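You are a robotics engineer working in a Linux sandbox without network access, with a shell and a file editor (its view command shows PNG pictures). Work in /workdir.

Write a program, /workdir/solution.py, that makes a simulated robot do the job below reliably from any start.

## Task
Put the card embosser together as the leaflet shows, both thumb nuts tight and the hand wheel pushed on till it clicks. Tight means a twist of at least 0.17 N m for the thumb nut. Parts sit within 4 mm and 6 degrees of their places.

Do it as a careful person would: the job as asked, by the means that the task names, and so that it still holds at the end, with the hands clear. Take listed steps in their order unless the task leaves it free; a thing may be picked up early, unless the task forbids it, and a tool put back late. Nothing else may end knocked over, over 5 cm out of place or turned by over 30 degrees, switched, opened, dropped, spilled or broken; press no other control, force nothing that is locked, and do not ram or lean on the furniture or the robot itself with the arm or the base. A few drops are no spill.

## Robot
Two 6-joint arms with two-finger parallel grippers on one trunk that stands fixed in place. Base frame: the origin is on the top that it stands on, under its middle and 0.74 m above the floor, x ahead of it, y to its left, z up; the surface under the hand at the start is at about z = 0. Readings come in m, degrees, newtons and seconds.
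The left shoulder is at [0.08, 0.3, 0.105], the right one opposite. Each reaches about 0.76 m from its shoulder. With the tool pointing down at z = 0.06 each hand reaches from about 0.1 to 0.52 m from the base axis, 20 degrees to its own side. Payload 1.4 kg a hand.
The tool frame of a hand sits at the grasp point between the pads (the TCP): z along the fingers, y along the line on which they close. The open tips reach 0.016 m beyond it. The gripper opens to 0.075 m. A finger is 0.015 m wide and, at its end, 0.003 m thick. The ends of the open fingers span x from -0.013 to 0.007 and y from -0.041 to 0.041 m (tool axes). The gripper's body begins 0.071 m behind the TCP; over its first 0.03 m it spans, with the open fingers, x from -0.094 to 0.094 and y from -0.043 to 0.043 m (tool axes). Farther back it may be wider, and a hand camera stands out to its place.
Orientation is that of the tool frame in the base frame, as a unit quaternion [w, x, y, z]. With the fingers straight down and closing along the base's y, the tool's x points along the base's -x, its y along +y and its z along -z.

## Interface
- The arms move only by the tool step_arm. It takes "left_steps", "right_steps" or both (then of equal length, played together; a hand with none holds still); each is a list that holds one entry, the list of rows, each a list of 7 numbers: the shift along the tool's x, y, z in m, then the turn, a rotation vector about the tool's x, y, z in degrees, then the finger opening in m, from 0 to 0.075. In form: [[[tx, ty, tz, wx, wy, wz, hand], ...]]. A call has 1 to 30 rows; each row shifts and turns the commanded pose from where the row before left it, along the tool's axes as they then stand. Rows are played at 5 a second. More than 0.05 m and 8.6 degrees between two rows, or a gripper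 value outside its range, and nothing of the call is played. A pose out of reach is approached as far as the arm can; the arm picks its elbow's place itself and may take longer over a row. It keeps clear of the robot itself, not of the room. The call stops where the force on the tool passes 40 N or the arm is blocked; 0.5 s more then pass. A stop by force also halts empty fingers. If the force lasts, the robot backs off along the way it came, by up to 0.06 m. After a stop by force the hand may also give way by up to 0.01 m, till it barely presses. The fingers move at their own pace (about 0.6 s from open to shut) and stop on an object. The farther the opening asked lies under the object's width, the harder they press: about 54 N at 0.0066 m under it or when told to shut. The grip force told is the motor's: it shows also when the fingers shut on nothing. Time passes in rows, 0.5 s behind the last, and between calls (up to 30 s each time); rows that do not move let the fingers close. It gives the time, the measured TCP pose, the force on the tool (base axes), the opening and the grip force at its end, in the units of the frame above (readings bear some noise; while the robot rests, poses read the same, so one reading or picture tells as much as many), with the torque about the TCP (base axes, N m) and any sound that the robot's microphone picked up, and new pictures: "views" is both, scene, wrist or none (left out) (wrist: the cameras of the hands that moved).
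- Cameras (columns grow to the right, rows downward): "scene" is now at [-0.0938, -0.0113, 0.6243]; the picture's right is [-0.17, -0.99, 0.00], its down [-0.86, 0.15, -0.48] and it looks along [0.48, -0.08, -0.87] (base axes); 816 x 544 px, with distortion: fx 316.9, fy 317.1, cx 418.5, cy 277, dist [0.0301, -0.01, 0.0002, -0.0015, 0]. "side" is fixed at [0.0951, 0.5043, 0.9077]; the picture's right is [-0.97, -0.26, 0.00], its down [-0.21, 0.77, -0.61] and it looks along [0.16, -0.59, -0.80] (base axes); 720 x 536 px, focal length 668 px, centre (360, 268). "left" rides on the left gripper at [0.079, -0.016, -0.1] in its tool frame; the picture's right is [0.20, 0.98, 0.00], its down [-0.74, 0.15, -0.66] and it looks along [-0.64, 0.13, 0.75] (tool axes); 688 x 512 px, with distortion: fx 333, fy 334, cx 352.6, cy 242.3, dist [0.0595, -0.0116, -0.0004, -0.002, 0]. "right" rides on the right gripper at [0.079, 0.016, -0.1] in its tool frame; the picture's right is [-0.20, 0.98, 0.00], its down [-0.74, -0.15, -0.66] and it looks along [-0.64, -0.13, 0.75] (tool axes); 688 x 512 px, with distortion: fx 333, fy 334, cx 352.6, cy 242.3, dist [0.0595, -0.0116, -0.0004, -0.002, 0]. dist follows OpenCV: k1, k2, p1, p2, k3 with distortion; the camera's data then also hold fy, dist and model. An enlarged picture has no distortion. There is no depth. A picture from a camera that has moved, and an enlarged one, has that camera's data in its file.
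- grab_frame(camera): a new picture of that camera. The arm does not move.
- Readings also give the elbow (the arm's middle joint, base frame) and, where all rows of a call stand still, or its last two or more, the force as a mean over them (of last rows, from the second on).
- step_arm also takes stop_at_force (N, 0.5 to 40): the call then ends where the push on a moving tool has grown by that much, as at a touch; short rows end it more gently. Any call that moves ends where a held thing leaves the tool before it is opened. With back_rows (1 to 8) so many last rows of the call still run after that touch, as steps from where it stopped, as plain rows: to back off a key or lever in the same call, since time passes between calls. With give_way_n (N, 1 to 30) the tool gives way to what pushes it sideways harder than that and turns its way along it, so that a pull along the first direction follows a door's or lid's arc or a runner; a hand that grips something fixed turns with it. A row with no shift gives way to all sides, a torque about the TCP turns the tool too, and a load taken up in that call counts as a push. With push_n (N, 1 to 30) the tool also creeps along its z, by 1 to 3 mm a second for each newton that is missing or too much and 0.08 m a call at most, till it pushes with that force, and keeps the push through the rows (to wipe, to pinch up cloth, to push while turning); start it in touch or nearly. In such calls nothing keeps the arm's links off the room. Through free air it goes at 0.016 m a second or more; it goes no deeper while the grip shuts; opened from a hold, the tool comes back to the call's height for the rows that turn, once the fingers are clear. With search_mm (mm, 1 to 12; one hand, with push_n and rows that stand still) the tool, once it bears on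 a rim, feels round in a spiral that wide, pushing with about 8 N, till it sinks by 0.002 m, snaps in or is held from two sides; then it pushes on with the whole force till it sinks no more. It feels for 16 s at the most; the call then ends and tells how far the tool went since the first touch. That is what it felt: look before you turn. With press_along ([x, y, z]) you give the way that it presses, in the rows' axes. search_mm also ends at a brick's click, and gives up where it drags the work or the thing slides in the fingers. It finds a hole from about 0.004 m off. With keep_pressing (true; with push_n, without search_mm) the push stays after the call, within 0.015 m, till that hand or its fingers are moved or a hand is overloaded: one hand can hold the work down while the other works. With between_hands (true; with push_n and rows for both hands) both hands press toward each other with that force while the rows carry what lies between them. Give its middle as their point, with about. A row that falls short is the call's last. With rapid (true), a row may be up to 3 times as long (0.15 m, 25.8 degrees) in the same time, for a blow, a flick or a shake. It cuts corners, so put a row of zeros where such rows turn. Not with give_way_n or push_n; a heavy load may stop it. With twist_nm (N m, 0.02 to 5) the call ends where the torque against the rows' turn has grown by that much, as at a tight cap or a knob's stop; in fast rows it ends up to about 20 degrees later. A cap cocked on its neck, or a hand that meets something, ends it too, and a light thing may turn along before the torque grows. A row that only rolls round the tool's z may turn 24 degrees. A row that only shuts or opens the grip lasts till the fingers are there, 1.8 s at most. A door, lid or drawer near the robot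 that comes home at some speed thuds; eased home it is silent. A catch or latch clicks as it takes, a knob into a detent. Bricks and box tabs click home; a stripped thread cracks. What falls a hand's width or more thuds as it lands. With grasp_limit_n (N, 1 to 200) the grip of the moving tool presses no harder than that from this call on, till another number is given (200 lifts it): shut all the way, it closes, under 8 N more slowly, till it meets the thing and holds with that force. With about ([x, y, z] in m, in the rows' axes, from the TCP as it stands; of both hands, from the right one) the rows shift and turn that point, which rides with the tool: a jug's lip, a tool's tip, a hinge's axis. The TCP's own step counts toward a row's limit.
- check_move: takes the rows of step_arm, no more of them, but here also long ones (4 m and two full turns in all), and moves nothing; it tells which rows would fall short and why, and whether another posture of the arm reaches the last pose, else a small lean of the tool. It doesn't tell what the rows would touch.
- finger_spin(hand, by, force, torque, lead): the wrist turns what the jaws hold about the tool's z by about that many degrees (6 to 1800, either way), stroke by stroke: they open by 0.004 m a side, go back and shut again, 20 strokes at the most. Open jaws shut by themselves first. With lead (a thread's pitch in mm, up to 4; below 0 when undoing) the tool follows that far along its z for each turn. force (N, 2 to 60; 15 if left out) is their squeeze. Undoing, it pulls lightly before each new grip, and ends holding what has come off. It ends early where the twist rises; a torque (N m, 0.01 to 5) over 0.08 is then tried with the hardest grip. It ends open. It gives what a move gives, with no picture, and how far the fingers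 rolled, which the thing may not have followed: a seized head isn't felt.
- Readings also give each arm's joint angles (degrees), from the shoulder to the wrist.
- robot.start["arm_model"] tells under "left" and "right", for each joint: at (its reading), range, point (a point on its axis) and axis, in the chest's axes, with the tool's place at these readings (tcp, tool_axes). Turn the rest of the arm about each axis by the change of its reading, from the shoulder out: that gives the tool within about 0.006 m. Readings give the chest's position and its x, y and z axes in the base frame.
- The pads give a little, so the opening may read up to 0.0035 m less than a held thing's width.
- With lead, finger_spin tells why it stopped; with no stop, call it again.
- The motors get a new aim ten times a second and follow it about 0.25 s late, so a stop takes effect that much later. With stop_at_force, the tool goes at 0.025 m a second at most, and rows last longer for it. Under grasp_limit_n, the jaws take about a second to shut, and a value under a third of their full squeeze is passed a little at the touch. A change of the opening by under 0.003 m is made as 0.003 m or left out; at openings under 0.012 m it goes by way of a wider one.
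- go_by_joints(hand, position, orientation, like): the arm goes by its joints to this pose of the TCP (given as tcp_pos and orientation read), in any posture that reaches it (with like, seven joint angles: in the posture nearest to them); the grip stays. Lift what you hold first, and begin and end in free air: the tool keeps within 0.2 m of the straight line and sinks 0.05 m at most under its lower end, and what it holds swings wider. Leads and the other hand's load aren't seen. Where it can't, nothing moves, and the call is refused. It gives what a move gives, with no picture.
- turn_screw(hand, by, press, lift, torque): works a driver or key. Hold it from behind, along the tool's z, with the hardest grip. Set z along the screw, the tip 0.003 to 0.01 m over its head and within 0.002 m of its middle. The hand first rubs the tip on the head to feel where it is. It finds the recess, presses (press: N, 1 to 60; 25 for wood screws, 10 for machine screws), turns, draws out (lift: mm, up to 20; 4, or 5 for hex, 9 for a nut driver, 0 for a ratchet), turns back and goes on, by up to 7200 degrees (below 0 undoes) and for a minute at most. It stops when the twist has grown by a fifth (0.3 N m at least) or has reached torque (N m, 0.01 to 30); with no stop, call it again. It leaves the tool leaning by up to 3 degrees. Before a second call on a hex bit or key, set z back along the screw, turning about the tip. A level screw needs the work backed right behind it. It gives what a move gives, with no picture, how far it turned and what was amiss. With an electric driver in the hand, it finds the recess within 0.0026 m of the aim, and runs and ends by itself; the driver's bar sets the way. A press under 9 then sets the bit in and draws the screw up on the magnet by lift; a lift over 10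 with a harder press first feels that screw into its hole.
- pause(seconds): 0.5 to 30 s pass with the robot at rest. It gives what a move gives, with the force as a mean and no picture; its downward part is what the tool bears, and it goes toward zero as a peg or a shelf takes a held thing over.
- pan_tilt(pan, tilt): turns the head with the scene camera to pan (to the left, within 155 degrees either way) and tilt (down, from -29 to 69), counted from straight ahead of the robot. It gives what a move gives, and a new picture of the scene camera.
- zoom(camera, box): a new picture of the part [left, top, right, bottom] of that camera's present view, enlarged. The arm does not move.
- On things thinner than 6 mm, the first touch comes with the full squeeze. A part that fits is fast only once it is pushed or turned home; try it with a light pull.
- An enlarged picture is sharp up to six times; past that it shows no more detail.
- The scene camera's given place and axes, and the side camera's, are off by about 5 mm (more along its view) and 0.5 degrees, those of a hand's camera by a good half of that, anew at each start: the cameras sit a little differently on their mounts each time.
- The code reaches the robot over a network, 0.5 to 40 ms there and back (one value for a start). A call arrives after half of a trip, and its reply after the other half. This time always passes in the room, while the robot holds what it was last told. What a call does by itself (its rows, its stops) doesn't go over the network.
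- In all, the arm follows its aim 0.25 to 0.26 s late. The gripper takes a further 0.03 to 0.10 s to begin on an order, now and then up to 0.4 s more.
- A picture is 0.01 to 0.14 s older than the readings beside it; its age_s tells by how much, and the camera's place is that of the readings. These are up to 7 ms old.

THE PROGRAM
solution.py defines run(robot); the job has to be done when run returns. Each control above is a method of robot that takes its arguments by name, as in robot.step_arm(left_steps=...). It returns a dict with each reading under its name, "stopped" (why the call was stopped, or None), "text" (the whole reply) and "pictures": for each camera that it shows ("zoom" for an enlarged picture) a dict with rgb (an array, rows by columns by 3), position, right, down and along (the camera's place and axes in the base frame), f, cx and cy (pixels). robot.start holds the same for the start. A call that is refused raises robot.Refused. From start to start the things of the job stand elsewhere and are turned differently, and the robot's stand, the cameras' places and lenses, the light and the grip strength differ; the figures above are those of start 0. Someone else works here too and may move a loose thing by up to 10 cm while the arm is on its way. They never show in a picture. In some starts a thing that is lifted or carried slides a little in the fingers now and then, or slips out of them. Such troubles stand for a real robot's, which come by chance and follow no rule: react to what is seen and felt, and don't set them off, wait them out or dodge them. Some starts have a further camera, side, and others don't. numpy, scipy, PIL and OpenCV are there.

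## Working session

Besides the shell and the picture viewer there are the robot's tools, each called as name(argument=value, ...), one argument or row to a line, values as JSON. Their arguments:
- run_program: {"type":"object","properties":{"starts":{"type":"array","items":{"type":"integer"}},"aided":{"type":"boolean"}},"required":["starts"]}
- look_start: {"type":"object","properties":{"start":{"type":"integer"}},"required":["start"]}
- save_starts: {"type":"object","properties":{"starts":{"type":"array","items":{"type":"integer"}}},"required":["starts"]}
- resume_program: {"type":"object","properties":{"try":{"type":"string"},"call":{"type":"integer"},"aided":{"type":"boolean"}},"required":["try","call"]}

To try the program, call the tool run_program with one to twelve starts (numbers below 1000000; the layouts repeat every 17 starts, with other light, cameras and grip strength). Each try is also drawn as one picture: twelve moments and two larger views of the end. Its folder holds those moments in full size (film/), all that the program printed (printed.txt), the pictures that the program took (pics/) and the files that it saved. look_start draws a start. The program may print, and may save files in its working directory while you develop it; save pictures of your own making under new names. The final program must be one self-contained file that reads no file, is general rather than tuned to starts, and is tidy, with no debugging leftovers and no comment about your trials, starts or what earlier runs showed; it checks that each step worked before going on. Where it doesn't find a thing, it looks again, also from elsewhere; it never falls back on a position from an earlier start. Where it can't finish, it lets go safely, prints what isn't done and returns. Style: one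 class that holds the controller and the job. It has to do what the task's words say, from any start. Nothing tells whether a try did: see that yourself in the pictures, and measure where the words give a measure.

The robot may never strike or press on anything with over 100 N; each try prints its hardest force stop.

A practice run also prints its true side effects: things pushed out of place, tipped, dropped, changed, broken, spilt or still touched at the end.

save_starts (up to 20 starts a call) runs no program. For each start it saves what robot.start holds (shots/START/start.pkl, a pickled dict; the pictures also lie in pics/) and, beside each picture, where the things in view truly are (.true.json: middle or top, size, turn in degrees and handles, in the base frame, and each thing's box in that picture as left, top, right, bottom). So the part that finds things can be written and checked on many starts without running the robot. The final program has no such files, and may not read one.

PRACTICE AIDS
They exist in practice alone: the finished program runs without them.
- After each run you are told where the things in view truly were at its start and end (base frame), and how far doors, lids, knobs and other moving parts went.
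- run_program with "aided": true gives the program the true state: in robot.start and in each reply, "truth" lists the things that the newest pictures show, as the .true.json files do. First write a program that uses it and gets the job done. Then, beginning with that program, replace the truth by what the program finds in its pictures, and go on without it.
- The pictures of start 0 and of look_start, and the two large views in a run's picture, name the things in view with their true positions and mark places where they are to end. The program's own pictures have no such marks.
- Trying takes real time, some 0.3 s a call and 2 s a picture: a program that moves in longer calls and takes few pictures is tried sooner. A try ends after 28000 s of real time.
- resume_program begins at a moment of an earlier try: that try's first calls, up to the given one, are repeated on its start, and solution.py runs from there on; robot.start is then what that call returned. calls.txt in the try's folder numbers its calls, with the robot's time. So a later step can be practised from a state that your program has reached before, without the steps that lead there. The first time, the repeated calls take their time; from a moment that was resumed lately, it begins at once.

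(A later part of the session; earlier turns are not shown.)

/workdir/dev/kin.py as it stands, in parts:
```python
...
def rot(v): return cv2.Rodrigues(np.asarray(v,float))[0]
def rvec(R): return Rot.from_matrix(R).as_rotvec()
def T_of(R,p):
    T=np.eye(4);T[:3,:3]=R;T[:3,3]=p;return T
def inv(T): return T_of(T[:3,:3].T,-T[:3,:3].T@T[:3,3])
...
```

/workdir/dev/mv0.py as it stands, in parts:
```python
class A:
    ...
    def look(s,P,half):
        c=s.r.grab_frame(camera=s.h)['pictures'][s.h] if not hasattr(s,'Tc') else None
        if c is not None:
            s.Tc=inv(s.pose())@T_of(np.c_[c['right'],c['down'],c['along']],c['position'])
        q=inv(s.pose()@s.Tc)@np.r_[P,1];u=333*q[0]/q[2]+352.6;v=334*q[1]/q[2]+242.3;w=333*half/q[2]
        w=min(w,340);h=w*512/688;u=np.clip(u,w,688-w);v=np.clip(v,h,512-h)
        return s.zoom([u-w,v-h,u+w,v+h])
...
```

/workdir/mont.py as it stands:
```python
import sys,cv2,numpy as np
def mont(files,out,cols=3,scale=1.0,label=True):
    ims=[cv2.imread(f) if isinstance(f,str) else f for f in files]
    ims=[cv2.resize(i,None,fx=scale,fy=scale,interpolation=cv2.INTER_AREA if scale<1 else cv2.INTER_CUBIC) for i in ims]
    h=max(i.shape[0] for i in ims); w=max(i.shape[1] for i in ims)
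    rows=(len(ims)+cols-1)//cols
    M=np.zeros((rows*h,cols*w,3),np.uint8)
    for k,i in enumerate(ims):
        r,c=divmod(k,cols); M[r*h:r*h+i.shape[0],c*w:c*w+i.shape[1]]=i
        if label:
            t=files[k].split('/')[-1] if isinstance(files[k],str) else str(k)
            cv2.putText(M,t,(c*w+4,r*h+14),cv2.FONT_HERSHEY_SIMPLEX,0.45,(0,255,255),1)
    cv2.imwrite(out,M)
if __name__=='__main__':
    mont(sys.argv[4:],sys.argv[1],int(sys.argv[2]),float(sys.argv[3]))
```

run_program(
  starts=[4],
)

```text
start 4: the program ran to its end; ended at 36 s after 34 calls; force stops 0; side effects: none; picture: runs/004_start4/film.png
truly, at the start (base frame, m): rubber roller middle [0.392, -0.296, 0.022], turned -168.0 degrees; fluted roller middle [0.455, -0.293, 0.022], turned -168.0 degrees; bearing block middle [0.273, -0.339, 0.016], turned -78.0 degrees; pressure block middle [0.227, -0.348, 0.015], turned -78.0 degrees; bearing block middle [0.282, -0.383, 0.016], turned -78.0 degrees; pressure block middle [0.236, -0.392, 0.015], turned -78.0 degrees; bridge plate middle [0.319, -0.276, 0.018], turned -78.0 degrees; feed table middle [0.224, -0.265, 0.03], turned -78.0 degrees; thumb nut middle [0.293, -0.427, 0.013], turned -78.0 degrees; thumb nut middle [0.244, -0.438, 0.013], turned -78.0 degrees; hand wheel middle [0.345, -0.401, 0.032], turned 12.0 degrees; parts board middle [0.344, -0.311, 0.007], turned -78.0 degrees; tie ribbon middle [0.364, 0.105, 0.001]; leaflet middle [0.634, -0.27, 0.133], turned -90.0 degrees; leaflet middle [0.634, 0.16, 0.133], turned -90.0 degrees; leaflet middle [0.634, 0.59, 0.133], turned -90.0 degrees
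truly, at the end (base frame, m): rubber roller middle [0.392, -0.296, 0.022], turned -168.0 degrees; fluted roller middle [0.455, -0.293, 0.022], turned -168.0 degrees; bearing block middle [0.273, -0.339, 0.016], turned -78.0 degrees; pressure block middle [0.227, -0.348, 0.015], turned -78.0 degrees; bearing block middle [0.282, -0.383, 0.016], turned -78.0 degrees; pressure block middle [0.236, -0.392, 0.015], turned -78.0 degrees; bridge plate middle [0.319, -0.276, 0.018], turned -78.0 degrees; feed table middle [0.224, -0.265, 0.03], turned -78.0 degrees; thumb nut middle [0.293, -0.427, 0.013], turned -78.0 degrees; thumb nut middle [0.244, -0.438, 0.013], turned -78.0 degrees; hand wheel middle [0.345, -0.401, 0.032], turned 12.0 degrees; parts board middle [0.344, -0.311, 0.007], turned -78.0 degrees; leaflet middle [0.634, -0.27, 0.133], turned -90.0 degrees; tie ribbon middle [0.364, 0.105, 0.001]; leaflet middle [0.634, 0.16, 0.133], turned -90.0 degrees; leaflet middle [0.634, 0.59, 0.133], turned -90.0 degrees
go [ 0.3995 -0.2933  0.1214] err mm [0.1 0.3 0. ] deg [0. 0. 0.] F [-0.2, -0.1, -0.1] None margin 6.6 []
go [ 0.3995 -0.2933  0.1214] err mm [0.1 0.3 0. ] deg [0. 0. 0.] F [-0.3, 0.1, -0.2] None margin 6.6 []
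go [ 0.3995 -0.2933  0.1214] err mm [0.1 0.3 0. ] deg [0. 0. 0.] F [0.5, 0.2, -0.5] None margin 6.6 []
go [ 0.4  -0.29  0.18] err mm [-2.6 -1.5  4.1] deg [0.55 0.64 0.19] F [1.9, -1.8, 2.9] None margin 12.9 []
go [ 0.4  -0.29  0.18] err mm [-1.1 -1.2  2. ] deg [0.44 0.41 0.17] F [1.5, -1.2, 1.8] None margin 12.9 []
go [ 0.4  -0.06  0.18] err mm [-8.3 -5.3  0.3] deg [-0.36  0.91  0.49] F [-3.0, -2.2, -2.7] None margin 18.5 []
go [ 0.36 -0.06  0.18] err mm [ 3.3 -0.6 -3.4] deg [-0.73  0.22  0.5 ] F [3.8, 1.9, 2.6] None margin 18.4 []
go [ 0.37 -0.03  0.18] err mm [-1.9 -4.   1.6] deg [ 0.57  0.31 -1.21] F [-2.3, -2.2, -2.1] None margin 17.7 []
go [ 0.37 -0.04  0.18] err mm [ 0.2 -1.6 -7. ] deg [-0.36  1.93 -1.13] F [3.4, 2.2, 1.8] None margin 20.9 []
go [ 0.38 -0.05  0.18] err mm [-1.2  0.  -7.3] deg [-0.61  1.67 -1.  ] F [2.9, 2.8, 1.6] None margin 21.9 []
go [ 0.37 -0.06  0.18] err mm [-0.7 -0.6  1.7] deg [-0.31 -1.38  1.26] F [-3.6, -1.7, -2.2] None margin 16.4 []
go [ 0.38 -0.08  0.18] err mm [ 2.7  1.6 -5.9] deg [-1.43 -0.05  1.12] F [3.3, 1.8, 2.0] None margin 17.2 []
go [ 0.37  -0.08   0.175] err mm [ 0.1 -0.6 -6.5] deg [-1.39  0.98  0.72] F [3.0, 1.0, 1.9] None margin 14.7 []
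go [ 0.36 -0.2   0.18] err mm [ 4.6  5.4 -5.8] deg [ 0.42  0.52 -2.12] F [2.0, 0.2, 0.3] None margin 14.0 []
go [ 0.3  -0.36  0.12] err mm [ 3.7  3.5 -1.3] deg [ 0.61 -0.28 -0.52] F [1.7, -0.1, 0.7] None margin 13.6 []
go [ 0.34 -0.38  0.1 ] err mm [-3.9  4.8  3.4] deg [0.57 0.02 1.51] F [-0.8, 1.0, -0.2] None margin 17.3 []
go [ 0.39 -0.22  0.1 ] err mm [-3.4  0.6  1.2] deg [ 0.66 -0.46  0.78] F [-3.6, -1.6, -1.0] None margin 15.8 []
go [ 0.41 -0.24  0.08] err mm [-3.  -2.3  1.9] deg [ 0.48 -0.18 -1.45] F [-4.0, -1.0, -1.0] None margin 15.4 []
```

```bash
cd /workdir/runs/004_start4/pics; ls *.png | tr '\n' ' '; python3 ../../../mont.py ../../../v/m.png 3 0.95 $(ls *zoom*png | sed -n 1,8p);  python3 ../../../mont.py ../../../v/m2.png 3 0.95 $(ls *zoom*png | sed -n 9,20p)
```

```text
000_left.png 000_right.png 000_scene.png 000_side.png 006_right.png 008_right.png 009_zoom.png 010_right.png 011_zoom.png 012_right.png 013_zoom.png 014_right.png 016_zoom.png 017_right.png 018_zoom.png 019_right.png 021_zoom.png 022_right.png 023_zoom.png 024_right.png 026_zoom.png 028_right.png 029_zoom.png 030_zoom.png 031_zoom.png 032_right.png 034_zoom.png 035_zoom.png 036_right.png 037_zoom.png 038_right.png 040_zoom.png 
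```

View /workdir/v/m.png

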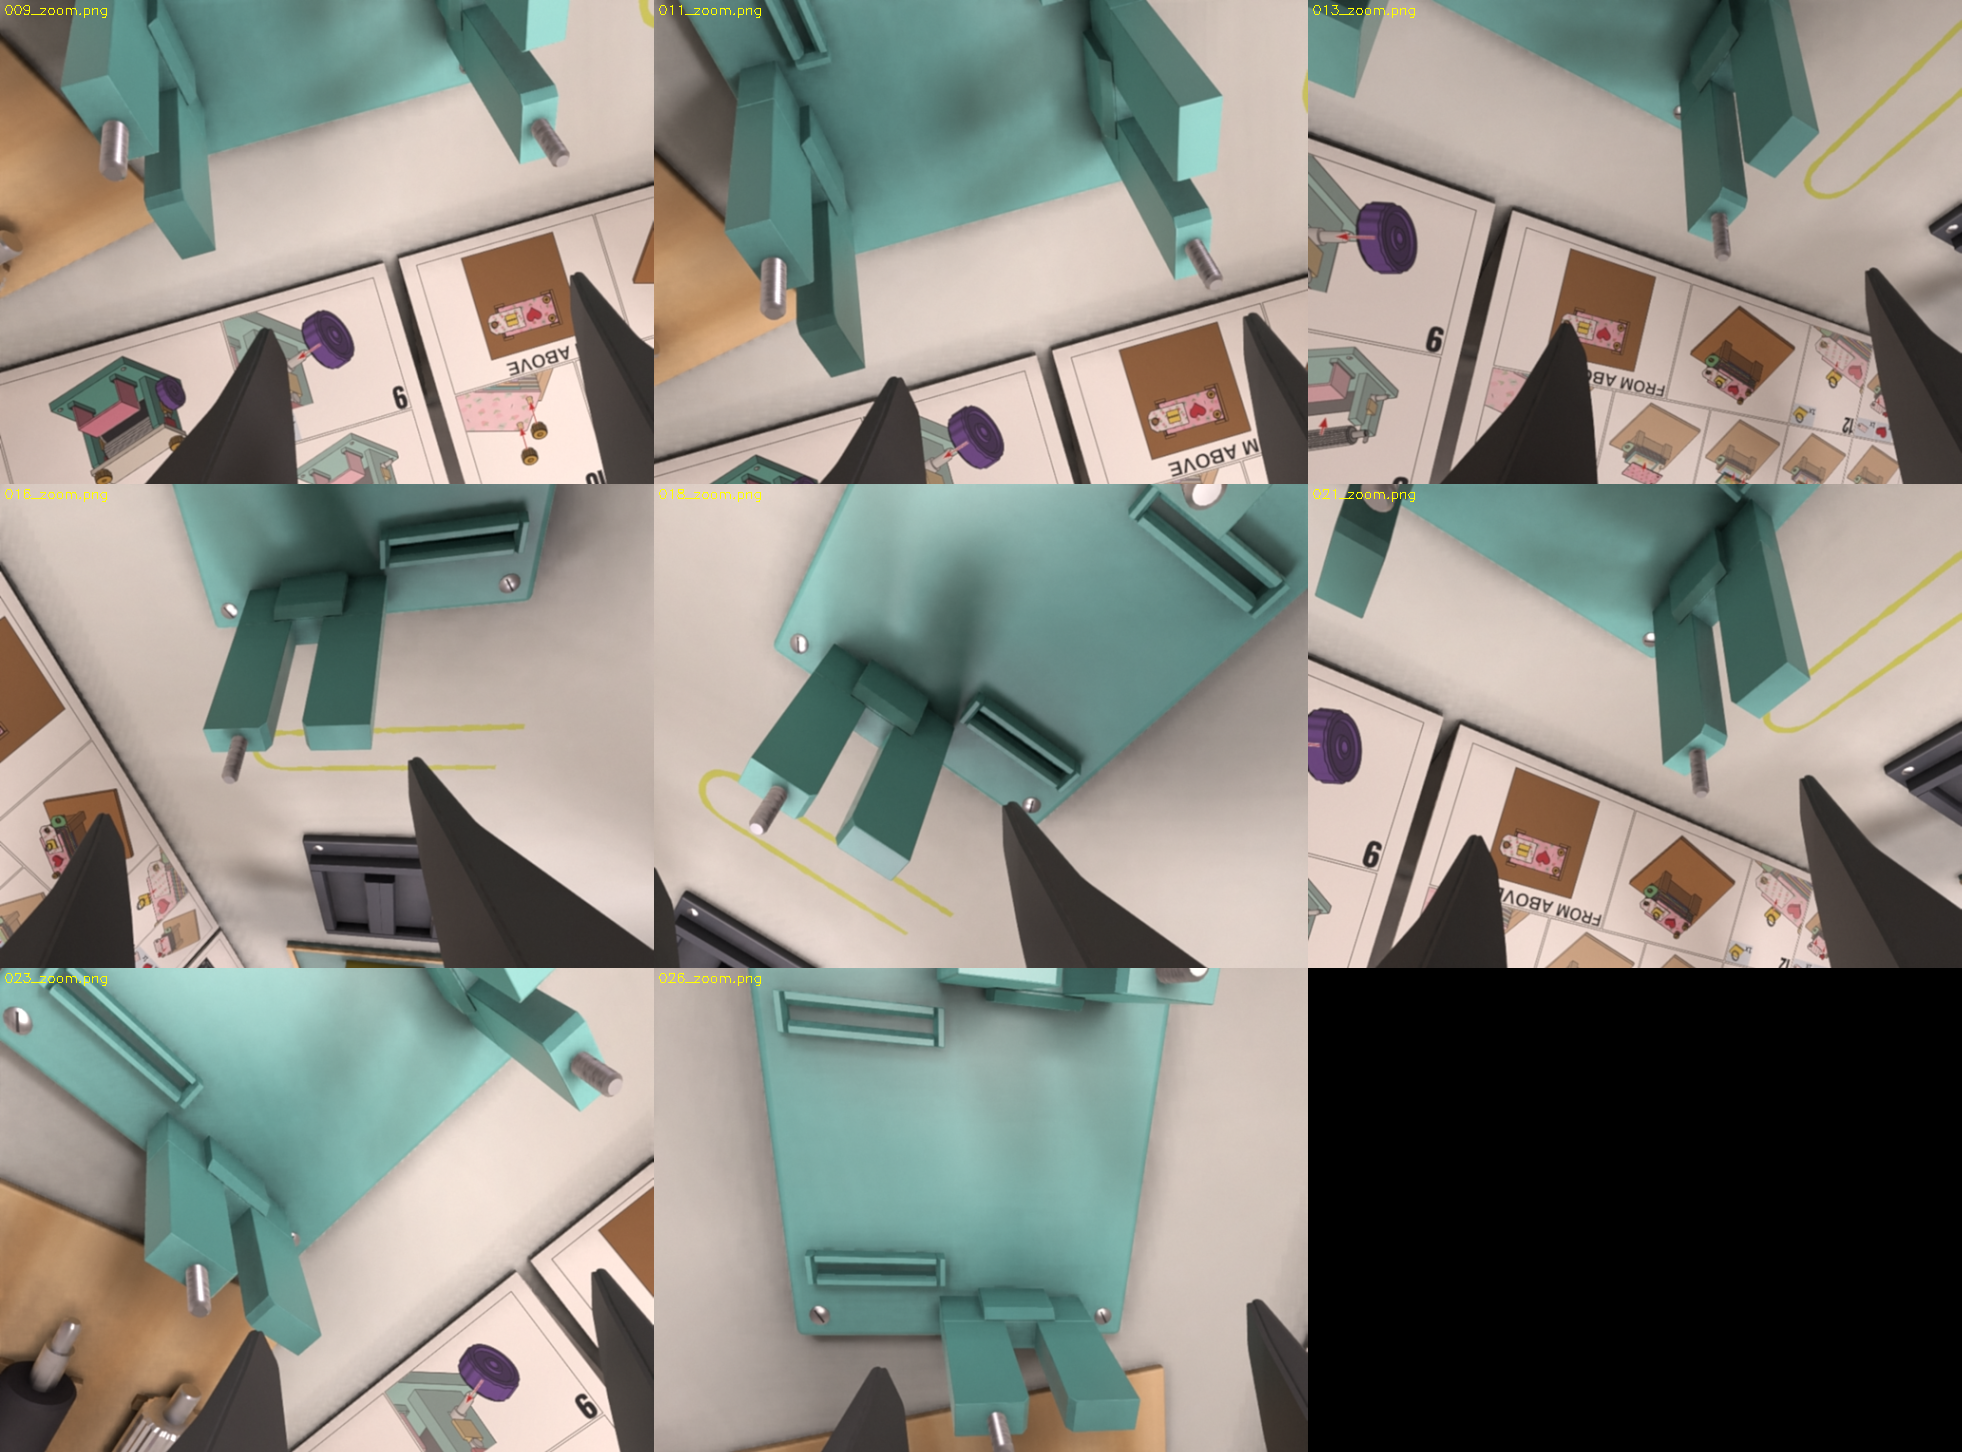

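View /workdir/v/m2.png

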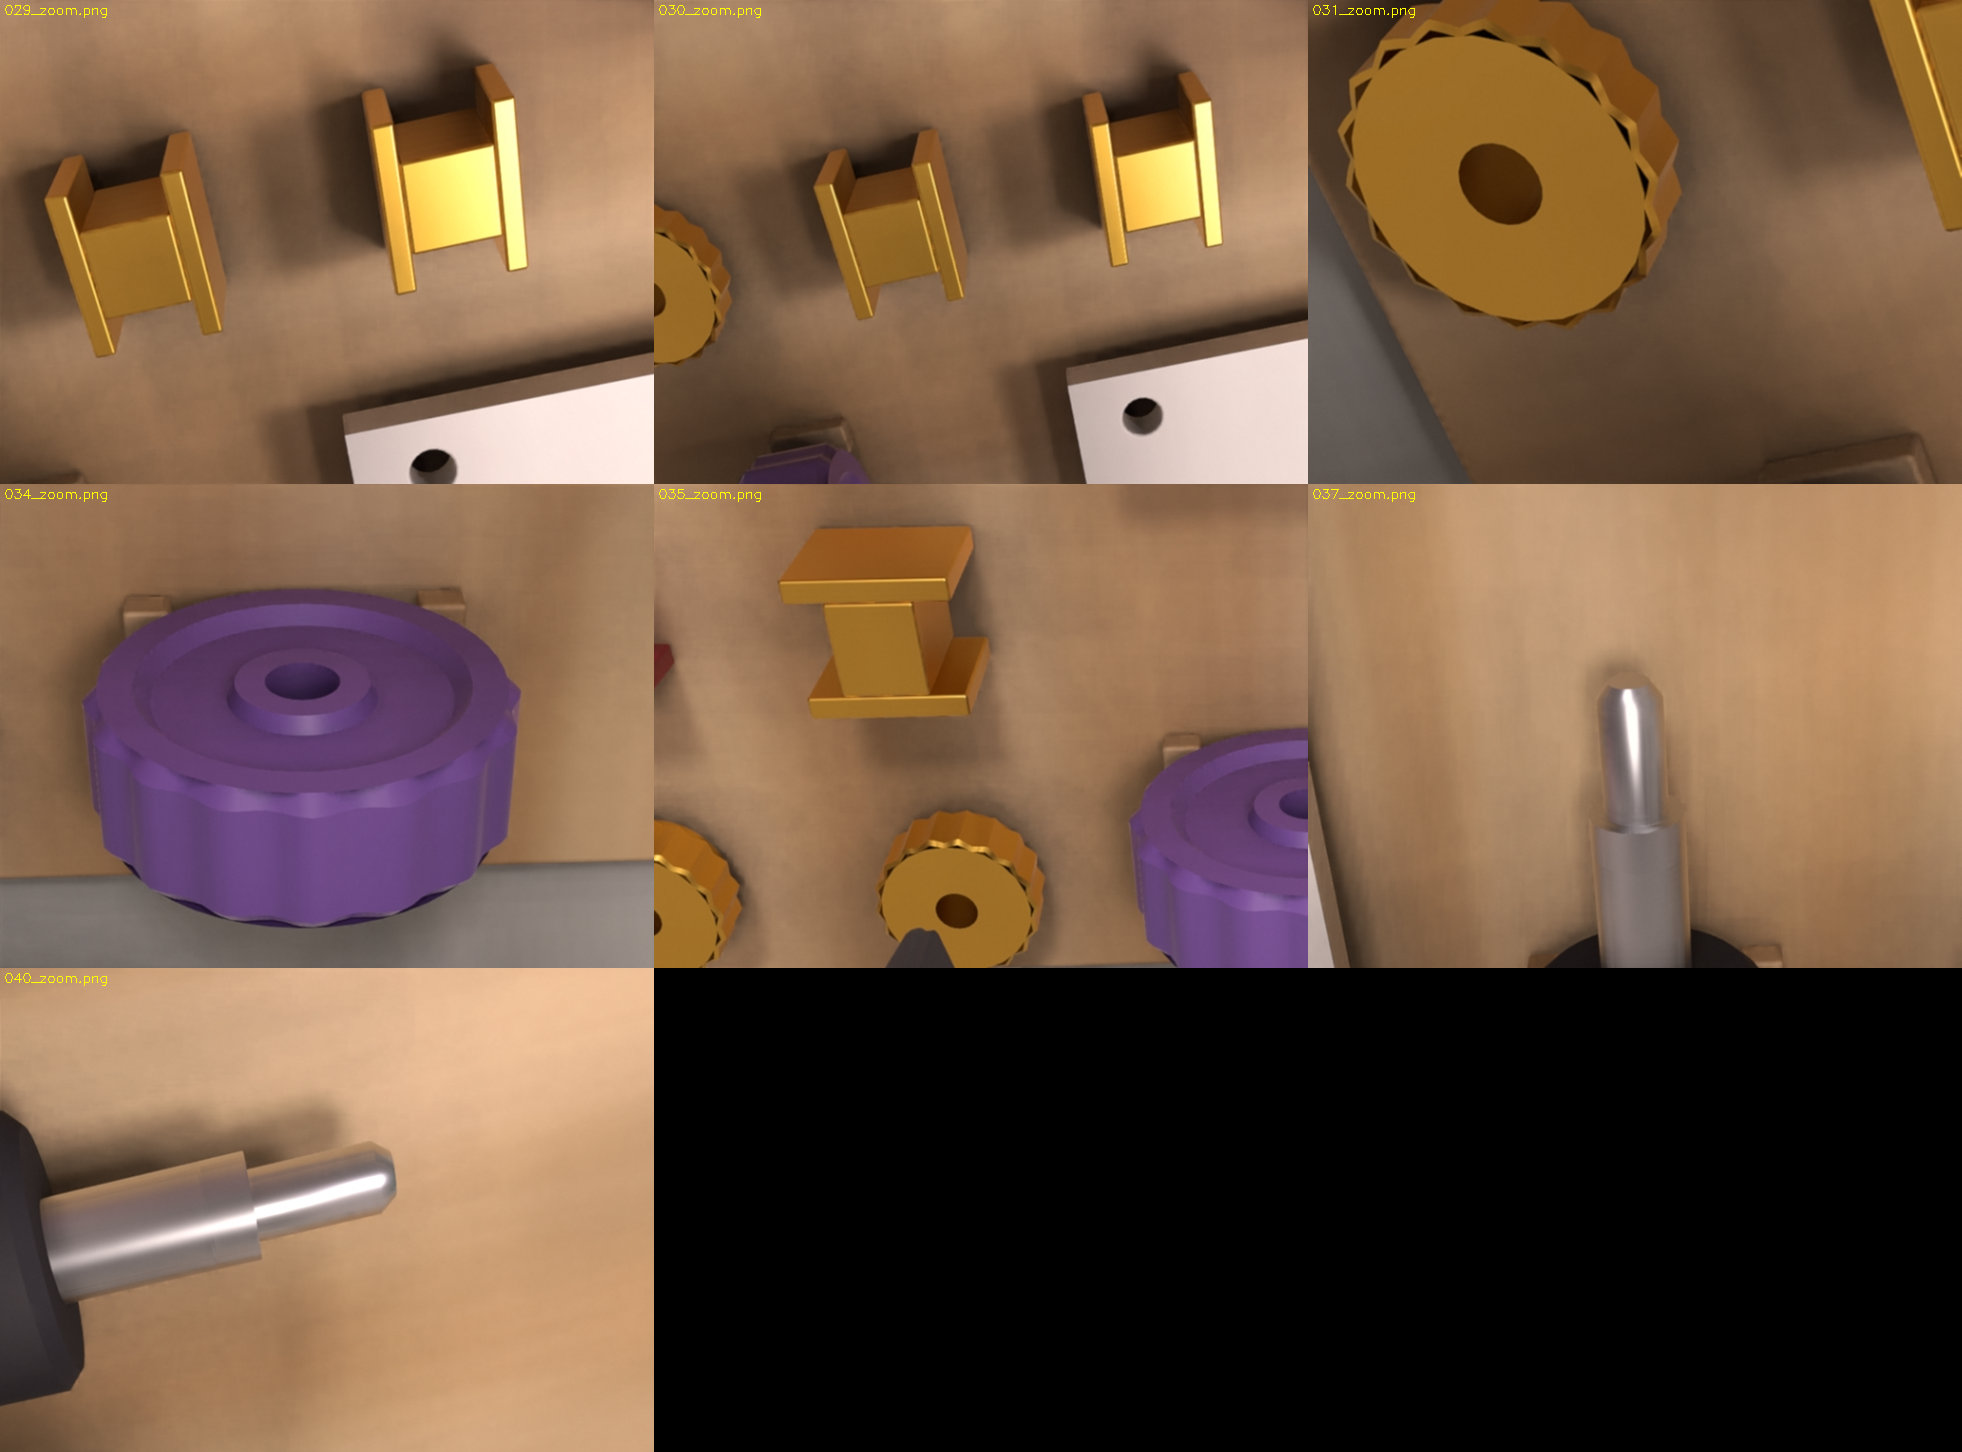

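```bash
cd /workdir/dev; cat > vis.py <<'E'
from types import SimpleNamespace as NS
MM=1e-3
def solid(verts,faces,smooth=(),lines=True):
    V=np.asarray(verts,float)*MM; mid=V.mean(0); N=[]; own={}
    for k,f in enumerate(faces):
        P=V[list(f)]; n=np.cross(P-P[0],np.roll(P,-1,0)-P[0]).sum(0); n/=np.linalg.norm(n)
        n*=np.sign(n@(P[0]-mid)); N.append([*n,-n@P[0]])
        for a,b in zip(f,[*f[1:],f[0]]): own.setdefault((min(a,b),max(a,b)),[]).append(k)
    N=np.array(N)
    E=[(V[a],V[b],N[f[0],:3],N[f[1],:3],(a,b) not in smooth) for (a,b),f in own.items()] if lines else []
    return NS(planes=[N],verts=[V],edges=E)
def place(uvw,axis): return np.roll(np.asarray(uvw,float),{'z':0,'x':1,'y':2}[axis],-1)
def prism(outline,lo,hi,axis='z',lines=True):
    n=len(outline); V=[place([*p,h],axis) for h in (lo,hi) for p in outline]
    F=[list(range(n)),list(range(n,2*n))]+[[i,(i+1)%n,n+(i+1)%n,n+i] for i in range(n)]
    return solid(V,F,lines=lines)
def box(x0,x1,y0,y1,z0,z1,lines=True): return prism([(x0,y0),(x1,y0),(x1,y1),(x0,y1)],z0,z1,lines=lines)
def lathe(profile,at=(0,0),axis='z',n=24,lines=True):
    a=np.arange(n)*2*np.pi/n; m=len(profile); g=2/(1+np.cos(np.pi/n))
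    V=[place([at[0]+g*r*np.cos(t),at[1]+g*r*np.sin(t),h],axis) for r,h in profile for t in a]
    F=[list(range(n)),list(range((m-1)*n,m*n))]+[[j*n+i,j*n+(i+1)%n,(j+1)*n+(i+1)%n,(j+1)*n+i] for j in range(m-1) for i in range(n)]
    return solid(V,F,{(i,i+n) for i in range((m-1)*n)},lines)
def ring(r,at,h,side=1,axis='z',n=16):
    a=np.arange(n+1)*2*np.pi/n; r=r/np.cos(np.pi/n); N=place([0,0,side],axis)
    P=place(np.c_[at[0]+r*np.cos(a),at[1]+r*np.sin(a),np.full(n+1,h)],axis)*MM
    return NS(planes=[],verts=[],edges=[(P[i],P[i+1],N,N,True) for i in range(n)])
def shape(pieces,gap=1.5,counts=None):
    E=[e for p in pieces for e in p.edges]
    A,B,N1,N2,sharp=(np.array(c) for c in zip(*E)); L=np.linalg.norm(B-A,axis=1)
    if counts is None: counts=np.maximum(1,(L/(gap*MM)).astype(int))
    k=np.repeat(np.arange(len(E)),counts); t=np.concatenate([(np.arange(c)+.5)/c for c in counts])
    return NS(pts=A[k]+t[:,None]*(B-A)[k],tan=((B-A)/L[:,None])[k],n1=N1[k],n2=N2[k],sharp=sharp[k],edge=k,counts=counts,
              planes=[q for p in pieces for q in p.planes],verts=[q for p in pieces for q in p.verts])
def xf(T,P): return P@T[:3,:3].T+T[:3,3]
def hidden(P,sh,T):
    """P in camera axes; T: shape in the camera's axes"""
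    Ti=inv(T); eye=Ti[:3,3]; Q=xf(Ti,P); D=Q-eye; L=np.linalg.norm(D,axis=1); D=D/L[:,None]; out=np.zeros(len(P),bool)
    for N,V in zip(sh.planes,sh.verts):
        c=V.mean(0); r=np.linalg.norm(V-c,axis=1).max(); s=D@(c-eye)
        k=np.nonzero(~out&((c-eye)@(c-eye)-s*s<r*r)&(s-r<L))[0]
        if not len(k): continue
        d0=N[:,:3]@eye+N[:,3]+0.05*MM; dd=D[k]@N[:,:3].T
        t=-d0/np.where(np.abs(dd)<1e-9,1e-9,dd)
        t0=np.where(dd<0,t,0).max(1); t1=np.where(dd>=0,t,9).min(1)
        out[k]=(t0<t1)&(t0<L[k]+0.0*MM)
    return out
def project(pic,P): return P[...,:2]/P[...,2:]*pic.f+pic.c
def visible(pic,sh,T,others=()):
    eye=inv(T)[:3,3]; D=eye-sh.pts; D/=np.linalg.norm(D,axis=1)[:,None]
    a=(D*sh.n1).sum(1); b=(D*sh.n2).sum(1); rim=(a>0)!=(b>0)
    k=np.nonzero(np.where(sh.sharp,(a>0)|(b>0),rim))[0]
    P=xf(T,sh.pts[k]); ok=P[:,2]>0.02; k=k[ok];P=P[ok]
    uv=project(pic,P); h,w=pic.rgb.shape[:2]
    ok=(uv[:,0]>3)&(uv[:,0]<w-4)&(uv[:,1]>3)&(uv[:,1]<h-4); k=k[ok];P=P[ok]
    for s2,T2 in [(sh,T),*others]:
        ok=~hidden(P,s2,T2); k=k[ok];P=P[ok]
    return k
def normals(pic,sh,T,k):
    P=xf(T,sh.pts[k]); uv=project(pic,P); t=project(pic,P+1e-4*sh.tan[k]@T[:3,:3].T)-uv
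    t/=np.linalg.norm(t,axis=1)[:,None]+1e-12
    return P,uv,np.c_[-t[:,1],t[:,0]]
def picture(d):
    rgb=d['rgb']; f=float(d['f']); c=np.array([d['cx'],d['cy']],float)
    if 'dist' in d:
        Km=np.array([[f,0,c[0]-.5],[0,d.get('fy',f),c[1]-.5],[0,0,1]]); Kn=Km.copy(); Kn[1,1]=f
        rgb=cv2.undistort(rgb,Km,np.array(d['dist'],float),None,Kn)
    R=Rot.from_matrix(np.c_[d['right'],d['down'],d['along']]).as_matrix()
    img=cv2.GaussianBlur(np.sqrt(rgb.astype(np.float32)+4)*16,(0,0),0.8)
    return NS(rgb=rgb,img=img,f=f,c=c-.5,T=T_of(R,d['position']))
def sample(img,uv):
    uv=uv.astype(np.float32); s=uv.shape[:-1]; uv=uv.reshape(len(uv),-1,2)
    return cv2.remap(img,uv[...,0],uv[...,1],cv2.INTER_LINEAR,borderMode=cv2.BORDER_REPLICATE).reshape(*s,-1)
def edge_hits(pic,uv,n,reach,keep=4):
    s=np.arange(-reach-2,reach+3.); t=np.c_[n[:,1],-n[:,0]]
    prof=sum(sample(pic.img,uv[:,None]+s[None,:,None]*n[:,None]+o*t[:,None]) for o in (-2,0,2))/3
    g=np.linalg.norm(prof[:,2:]-prof[:,:-2],axis=2)/2
    a,b,c=g[:,:-2],g[:,1:-1],g[:,2:]
    peak=np.where((b>=a)&(b>c)&(b>2.0),b,0)
    pos=s[2:-2]+0.5*(a-c)/np.minimum(a-2*b+c,-1e-6)
    i=np.argsort(-peak,1)[:,:keep]
    return np.take_along_axis(pos,i,1),np.take_along_axis(peak,i,1)
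def choose(off,power,pos,sig):
    r=pos-off[:,None]; w=np.minimum(power/8,1)/(1+(r/sig)**2)**2
    j=w.argmax(1); i=np.arange(len(j))
    return r[i,j],w[i,j]
def nudge(T,d,c): 
    R=rot(d[3:]); return T_of(R,c+d[:3]-R@c)@T
def fit(pic,sh,T,others=(),sigmas=(8,4,2,1),prior=(0.02,0.2)):
    T0=T.copy(); c0=sh.pts.mean(0); W=np.diag([1/prior[0]**2]*3+[1/prior[1]**2]*3)
    for sig in sigmas:
        k=visible(pic,sh,T,others)
        if len(k)<8: return T,0,0
        P,uv0,n=normals(pic,sh,T,k); pos,power=edge_hits(pic,uv0,n,int(2.5*sig+2))
        for it in range(5):
            P=xf(T,sh.pts[k]); c=xf(T,c0); off=((project(pic,P)-uv0)*n).sum(1)
            r,w=choose(off,power,pos,sig)
            g=np.c_[n,-(n*P[:,:2]).sum(1)/P[:,2]]*pic.f/P[:,2:]
            J=np.c_[g,np.cross(P-c,g)]; w=w/(10*max(sig/2,0.7)**2)
            e=np.r_[xf(T0,c0)-c,rvec(T0[:3,:3]@T[:3,:3].T)]
            T=nudge(T,np.linalg.solve(J.T@(J*w[:,None])+W,J.T@(w*r)+W@e),c)
    return T,float((np.abs(r)<1.5)[w>0].sum()/len(k)),len(k)
E
cat > dbg.py <<'E'
def load(path):
    d=json.load(open(path+'.json')); d['rgb']=cv2.imread(path+'.png')[:,:,::-1].copy(); return picture(d)
def draw(pic,items,scale=1,others=()):
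    im=cv2.resize(pic.rgb[:,:,::-1].copy(),None,fx=scale,fy=scale,interpolation=cv2.INTER_CUBIC)
    for i,(sh,T) in enumerate(items):
        k=visible(pic,sh,T,[x for j,x in enumerate(items) if j!=i]+list(others)); uv=(project(pic,xf(T,sh.pts[k]))+.5)*scale-.5
        for u,v in uv: cv2.circle(im,(int(u*16),int(v*16)),12,[(0,0,255),(0,255,0),(255,0,0),(0,255,255),(255,0,255)][i%5],-1,cv2.LINE_AA,4)
    return im
import sys; sys.path.insert(0,'/workdir')
from mont import mont
E
cat > models0.py <<'E'
FP=dict(xb0=-84,xb1=40,yb=72,zb=11,yi=54,yo=66,xs=6.5,xo=26,zt=100,cx=2,cz=4,zf=36,xr=12,yr=49,zr0=36,zr1=44,xst=17,yst=60,rs=3,zs=120,
 sx0=-76,sx1=-27,sy0=36,sy1=47,sz=20,sw=2,scx0=-74,scx1=32,scy=63,scr=3.5,scz=12.5)
def frame_pieces(p):
    p=NS(**p); S=[box(p.xb0,p.xb1,-p.yb,p.yb,0,p.zb)]
    for s in (1,-1):
        for t in (1,-1):
            S.append(prism([(p.zb,t*p.xs),(p.zb,t*p.xo),(p.zt,t*p.xo),(p.zt,t*(p.xs+p.cx)),(p.zt-p.cz,t*p.xs)],s*p.yi,s*p.yo,'y'))
        S.append(box(-p.xs-1,p.xs+1,s*(p.yi+.01),s*(p.yo-.01),p.zb,p.zf))
        S.append(prism([(s*p.yi,p.zb),(s*p.yr,p.zb),(s*p.yr,p.zr0),(s*p.yi,p.zr1)],-p.xr,p.xr,'x'))
        S.append(lathe([(p.rs,p.zt),(p.rs,p.zs-1),(p.rs-1,p.zs)],(s*p.xst,s*p.yst),n=16))
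        S.append(box(p.sx0,p.sx1,s*p.sy0,s*p.sy1,p.zb,p.sz))
        for x in (p.scx0,p.scx1): S.append(ring(p.scr,(x,s*p.scy),p.scz))
    return S
E
cat > t3.py <<'E'
for f in ['kin','vis','dbg','models0']: exec(open(f+'.py').read())
sh=shape(frame_pieces(FP))
W=T_of(np.eye(3),[0.365,-0.061,0])
ims=[]
for n in ['003_start4/pics/008_zoom']+['004_start4/pics/%03d_zoom'%i for i in (9,11,13,16,18,21,23,26)]:
    pic=load('../runs/'+n); T=inv(pic.T)@W
    t=time.time();T2,q,nk=fit(pic,sh,T,sigmas=(24,16,12,8,4,2,1));print(n,q,nk,time.time()-t,(pic.T@T2)[:3,3],np.degrees(rvec((pic.T@T2)[:3,:3])))
    ims.append(draw(pic,[(sh,T2)]))
mont(ims,'../v/m.png',3,0.8)
E
python3 t3.py
```

```text
003_start4/pics/008_zoom 0.7511467889908257 1744 0.18862199783325195 [ 0.3713 -0.0613 -0.0106] [0.1954 0.2036 0.3333]
004_start4/pics/009_zoom 0.31347517730496455 705 0.1054830551147461 [ 0.3699 -0.0672 -0.0005] [-1.454   0.9044  3.1083]
004_start4/pics/011_zoom 0.3555166374781086 1142 0.10055708885192871 [ 0.3737 -0.0681  0.002 ] [-3.1649 -3.1139  0.3335]
004_start4/pics/013_zoom 0.2112676056338028 497 0.0517427921295166 [ 0.3603 -0.0626  0.0012] [ 2.585   3.9696 -0.9088]
004_start4/pics/016_zoom 0.3189252336448598 856 0.07551074028015137 [ 0.3755 -0.062  -0.0061] [-3.6539  0.2127 -1.555 ]
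004_start4/pics/018_zoom 0.22401847575057737 1299 0.13791537284851074 [ 0.3722 -0.0636 -0.0014] [-1.6038 -7.0039 -1.4856]
004_start4/pics/021_zoom 0.14566929133858267 762 0.0828390121459961 [ 0.371  -0.056  -0.0047] [ 3.5173 -2.5006  7.029 ]
004_start4/pics/023_zoom 0.2318137730358875 1031 0.11061477661132812 [ 0.3769 -0.0671  0.0045] [-0.6565 -7.3298  2.1457]
004_start4/pics/026_zoom 0.2759493670886076 1185 0.1079564094543457 [ 0.3776 -0.0688  0.0044] [ -9.3344 -11.5796   0.4394]
```

View /workdir/v/m.png

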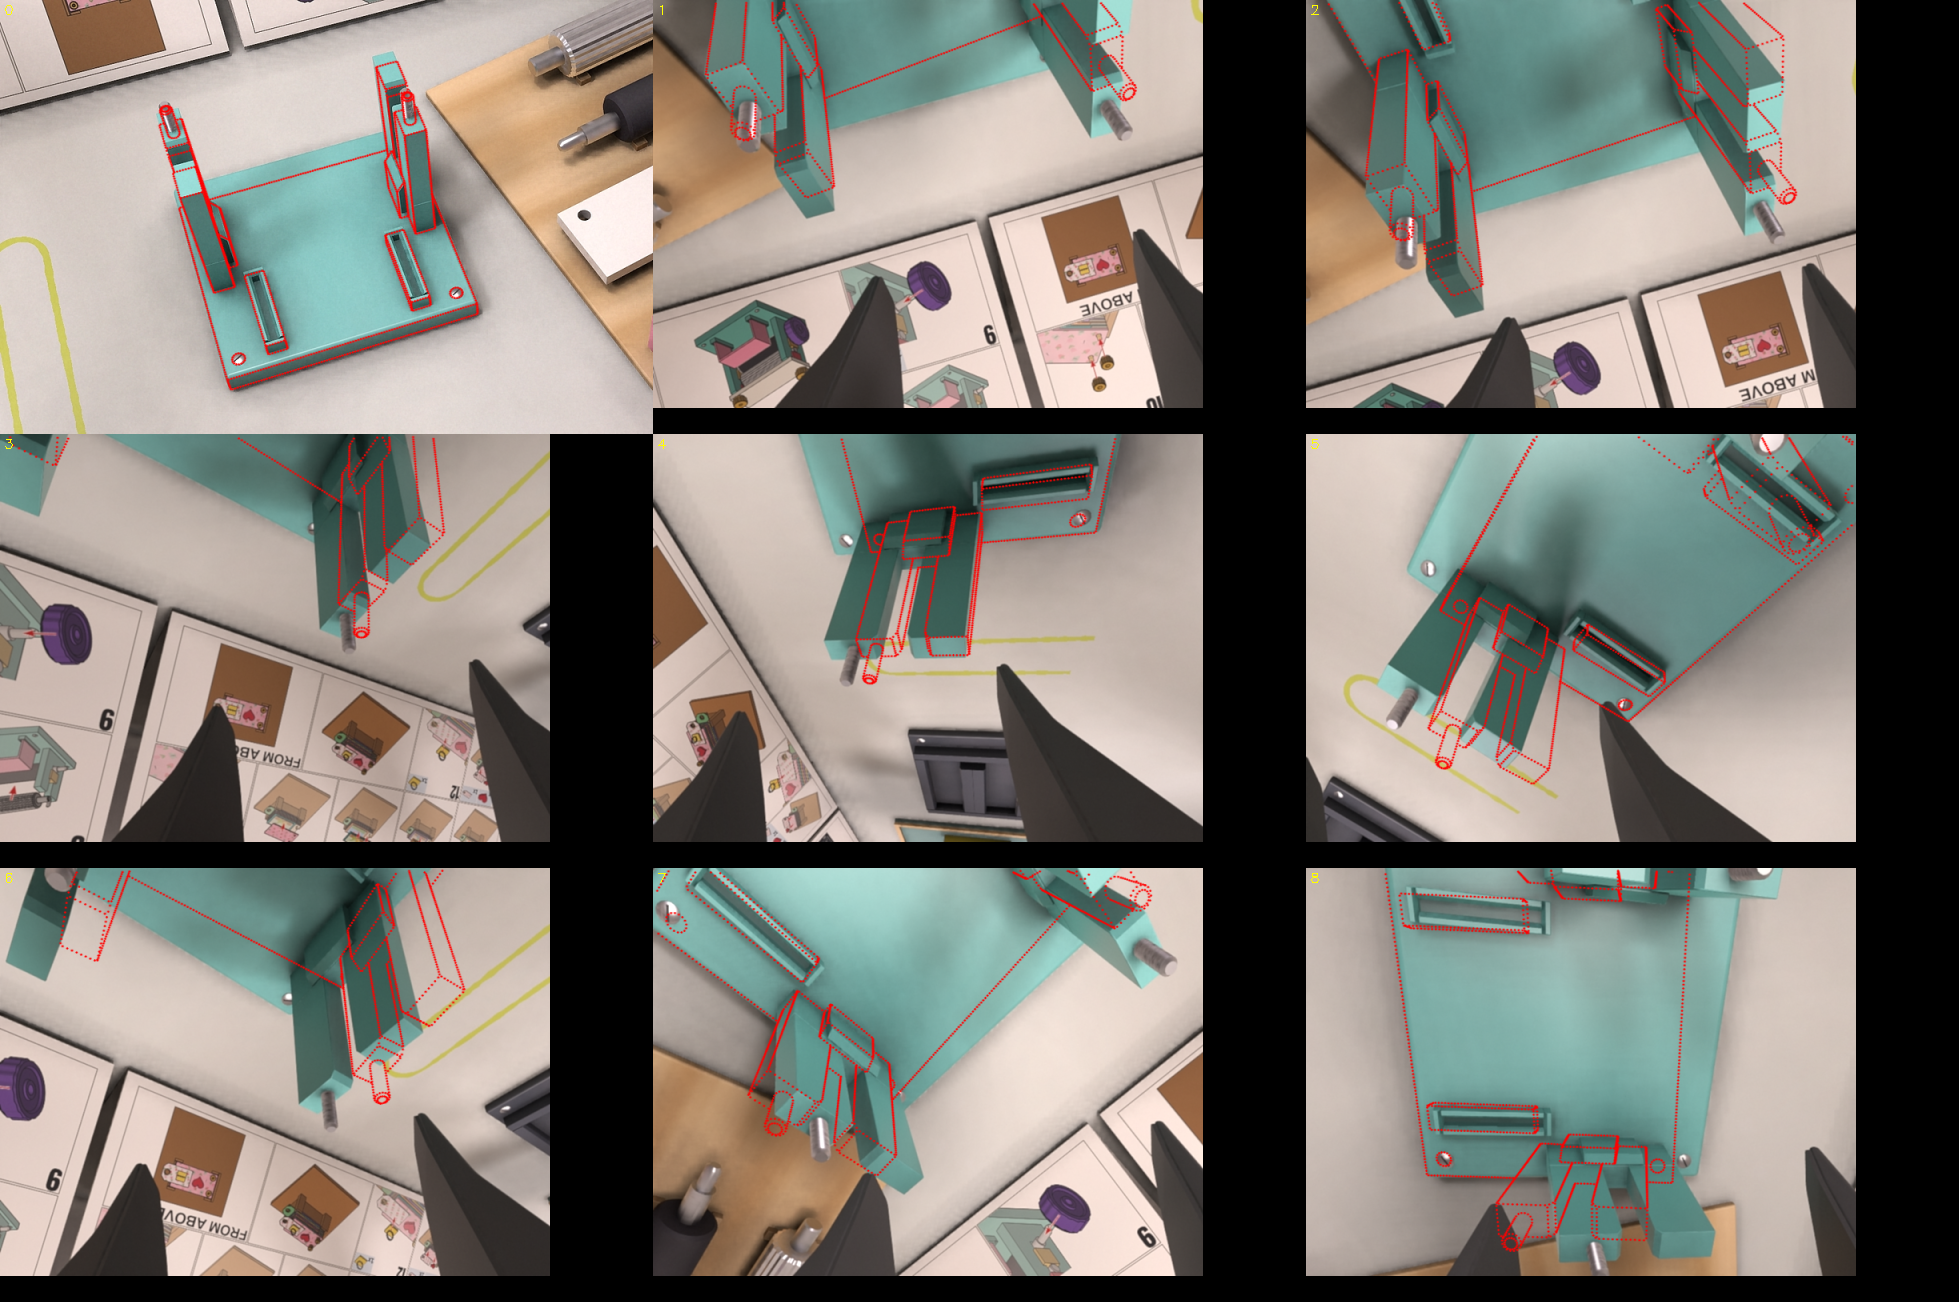

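```bash
cd /workdir/dev; cat > t4.py <<'E'
for f in ['kin','vis','dbg','models0']: exec(open(f+'.py').read())
from scipy.optimize import least_squares
def tile(ox,oy,L): return [(n,((u-ox)/.95,(v-oy)/.95)) for n,(u,v) in L]
obs={'004_start4/pics/026_zoom':tile(654,968,[('sNR',(819,1314)),('sFR',(1103,1315)),('RiN',(955,1407)),('RoN',(957,1436)),('RiF',(1139,1400)),('RoF',(1136,1428))]),
'004_start4/pics/016_zoom':tile(0,484,[('sFL',(229,610)),('sNL',(510,582)),('LiF',(204,729)),('LoF',(211,751)),('LiN',(373,726)),('LoN',(371,748)),('tL',(230,778))]),
'004_start4/pics/018_zoom':tile(654,484,[('sFL',(799,644)),('sNL',(1032,804)),('LiF',(751,757)),('LoF',(741,778)),('LiN',(911,861)),('LoN',(891,879)),('tL',(757,829))]),
'004_start4/pics/011_zoom':tile(654,0,[('RoN',(725,234)),('RiN',(773,221)),('RoF',(832,377)),('RiF',(865,369)),('LiN',(1179,107)),('LoN',(1222,96)),('LiF',(1177,281)),('tL',(1215,281)),('tR',(774,313))]),
'004_start4/pics/023_zoom':tile(0,968,[('sNR',(17,1019)),('RoN',(145,1259)),('RiN',(175,1234)),('RoF',(298,1355)),('RiF',(321,1336)),('tL',(611,1086)),('tR',(201,1311)),('LiF',(580,1110))]),
'003_start4/pics/008_zoom':[('sNL',(298,448)),('sNR',(571,366)),('LoN',(226,245)),('LiN',(255,238)),('RiN',(505,168)),('RoN',(533,161)),('RiF',(466,70)),('RoF',(492,64)),('tL',(205,131)),('tR',(507,115))]}
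names=['scx0','scx1','scy','yi','yo','xo','zt','xst','zs']
def pt(n,p):
    if n[0]=='s': return [p['scx0'] if n[1]=='N' else p['scx1'],p['scy']*(1 if n[2]=='L' else -1),12]
    if n[0]=='t': s=1 if n[1]=='L' else -1; return [s*p['xst'],s*(p['yi']+p['yo'])/2,p['zs']]
    return [p['xo']*(1 if n[2]=='F' else -1),p['y'+n[1]]*(1 if n[0]=='L' else -1),p['zt']]
pics={n:load('../runs/'+n) for n in obs}
W=T_of(np.eye(3),[0.37,-0.061,0])
def res(x):
    p=dict(zip(names,x));r=[]
    for i,(n,L) in enumerate(obs.items()):
        d=x[len(names)+6*i:][:6];T=inv(pics[n].T)@W@T_of(rot(d[3:]),d[:3])
        for m,uv in L: r+=list(project(pics[n],xf(T,np.array(pt(m,p))*MM))-uv)
        r+=list(d[:3]/(0.002 if i==5 else 0.02))
    return np.array(r)
x=least_squares(res,np.r_[[FP[n] for n in names],np.zeros(36)],loss='soft_l1').x
print(dict(zip(names,x.round(1))),np.abs(res(x)).max());print(x[len(names):].reshape(-1,6))
pickle.dump({n:W@T_of(rot(d[3:]),d[:3]) for n,d in zip(obs,x[len(names):].reshape(-1,6))},open('W0.pkl','wb'))
E
python3 t4.py
```

```text
{'scx0': np.float64(-77.6), 'scx1': np.float64(40.3), 'scy': np.float64(62.2), 'yi': np.float64(53.4), 'yo': np.float64(64.7), 'xo': np.float64(29.2), 'zt': np.float64(98.2), 'xst': np.float64(16.4), 'zs': np.float64(116.3)} 4.418571305418766
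[[ 0.0139 -0.0055  0.011  -0.0051 -0.0041 -0.0281]
 [ 0.0083 -0.0137  0.0124 -0.0199 -0.0177 -0.0421]
 [ 0.0131 -0.0149  0.0129 -0.0146 -0.0199 -0.0349]
 [ 0.0068 -0.0065  0.0104 -0.0156 -0.0044 -0.0287]
 [ 0.0097 -0.0062  0.0095 -0.0107  0.0063 -0.0361]
 [-0.0008 -0.0001 -0.0007  0.0048 -0.0032  0.004 ]]
```

```bash
cd /workdir/dev; cat > calib.py <<'E'
def bundle(build,params,free,views,sigmas=(6,4,3,2,1.5,1,1),pri=0.02,gap=1.0,verbose=True):
    """views: list of [pic,T,others]"""
    for sig in sigmas:
        sh=shape(build(params),gap); D=[]
        for n in free:
            q=dict(params); q[n]+=0.01; D.append((shape(build(q),counts=sh.counts).pts-sh.pts)/0.01)
        D=np.array(D).transpose(1,0,2); m=len(free); nv=len(views)
        data=[]
        for v in views:
            pic,T,oth=v; k=visible(pic,sh,T,oth); P,uv0,n=normals(pic,sh,T,k); data.append((k,uv0,n,*edge_hits(pic,uv0,n,int(2.5*sig+2))))
        dp=np.zeros(m)
        for it in range(5):
            H=np.zeros((m+6*nv,)*2); b=np.zeros(m+6*nv); cs=[]; qs=[]
            for i,(v,(k,uv0,n,pos,power)) in enumerate(zip(views,data)):
                pic,T,_=v; P=xf(T,sh.pts[k]+np.einsum('kmj,m->kj',D[k],dp)); c=P.mean(0); cs.append(c)
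                r,w=choose(((project(pic,P)-uv0)*n).sum(1),power,pos,sig)
                g=np.c_[n,-(n*P[:,:2]).sum(1)/P[:,2]]*pic.f/P[:,2:]
                J=np.c_[np.einsum('kj,kmj->km',g@T[:3,:3],D[k]),g,np.cross(P-c,g)]; ix=np.r_[:m,m+6*i:m+6*i+6]
                H[np.ix_(ix,ix)]+=J.T@(J*w[:,None]); b[ix]+=J.T@(w*r); qs.append(((np.abs(r)<1.2)&(w>0)).mean())
            H[:m,:m]+=np.eye(m)*pri*50; H[m:,m:]+=np.eye(6*nv)*10
            d=np.linalg.solve(H,b); dp+=d[:m]
            for i,v in enumerate(views): v[1]=nudge(v[1],d[m+6*i:][:6],cs[i])
        for n,x in zip(free,dp): params[n]=round(float(params[n]+x),3)
    sd=np.sqrt(np.diag(np.linalg.inv(H))[:m])
    if verbose: print(' '.join(f'{n}={params[n]:.2f}({s:.2f})' for n,s in zip(free,sd))); print(np.round(qs,2))
    return params
E
cat > t5.py <<'E'
for f in ['kin','vis','dbg','models0','calib']: exec(open(f+'.py').read())
W0=pickle.load(open('W0.pkl','rb'))
FP.update(scx0=-78,scx1=40,scy=62,yi=53.5,yo=65,xo=29,zt=98,xst=16.5,yst=59.2,zs=116,xb0=-86,xb1=48,yb=70,zb=10,sx0=-80,sx1=-30,xs=6,zf=32,zr0=32,zr1=40,sz=18)
views=[]
for n,W in W0.items():
    pic=load('../runs/'+n); views.append([pic,inv(pic.T)@W,[]])
free=[k for k in FP if k not in('sw','zb','yo','rs')]
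bundle(frame_pieces,FP,free,views,sigmas=(6,6,4,4,3,3,2,2,1.5,1,1))
sh=shape(frame_pieces(FP),1.0)
mont([draw(v[0],[(sh,v[1])]) for v in views],'../v/m.png',3,0.9)
pickle.dump((FP,{n:v[1] for n,v in zip(W0,views)}),open('F1.pkl','wb'))
E
python3 t5.py
```

```text
xb0=-86.57(0.04) xb1=51.04(0.04) yb=71.75(0.03) yi=53.38(0.01) xs=6.38(0.01) xo=29.50(0.02) zt=98.56(0.07) cx=1.88(0.03) cz=3.15(0.07) zf=35.41(0.14) xr=13.75(0.03) yr=49.74(0.02) zr0=32.32(0.11) zr1=35.57(0.11) xst=16.76(0.02) yst=59.24(0.02) zs=117.35(0.09) sx0=-78.78(0.04) sx1=-29.57(0.04) sy0=35.55(0.02) sy1=46.33(0.02) sz=19.43(0.07) scx0=-77.01(0.07) scx1=41.47(0.11) scy=62.16(0.09) scr=3.83(0.04) scz=12.40(0.17)
[0.88 0.87 0.87 0.88 0.9  0.88]
```

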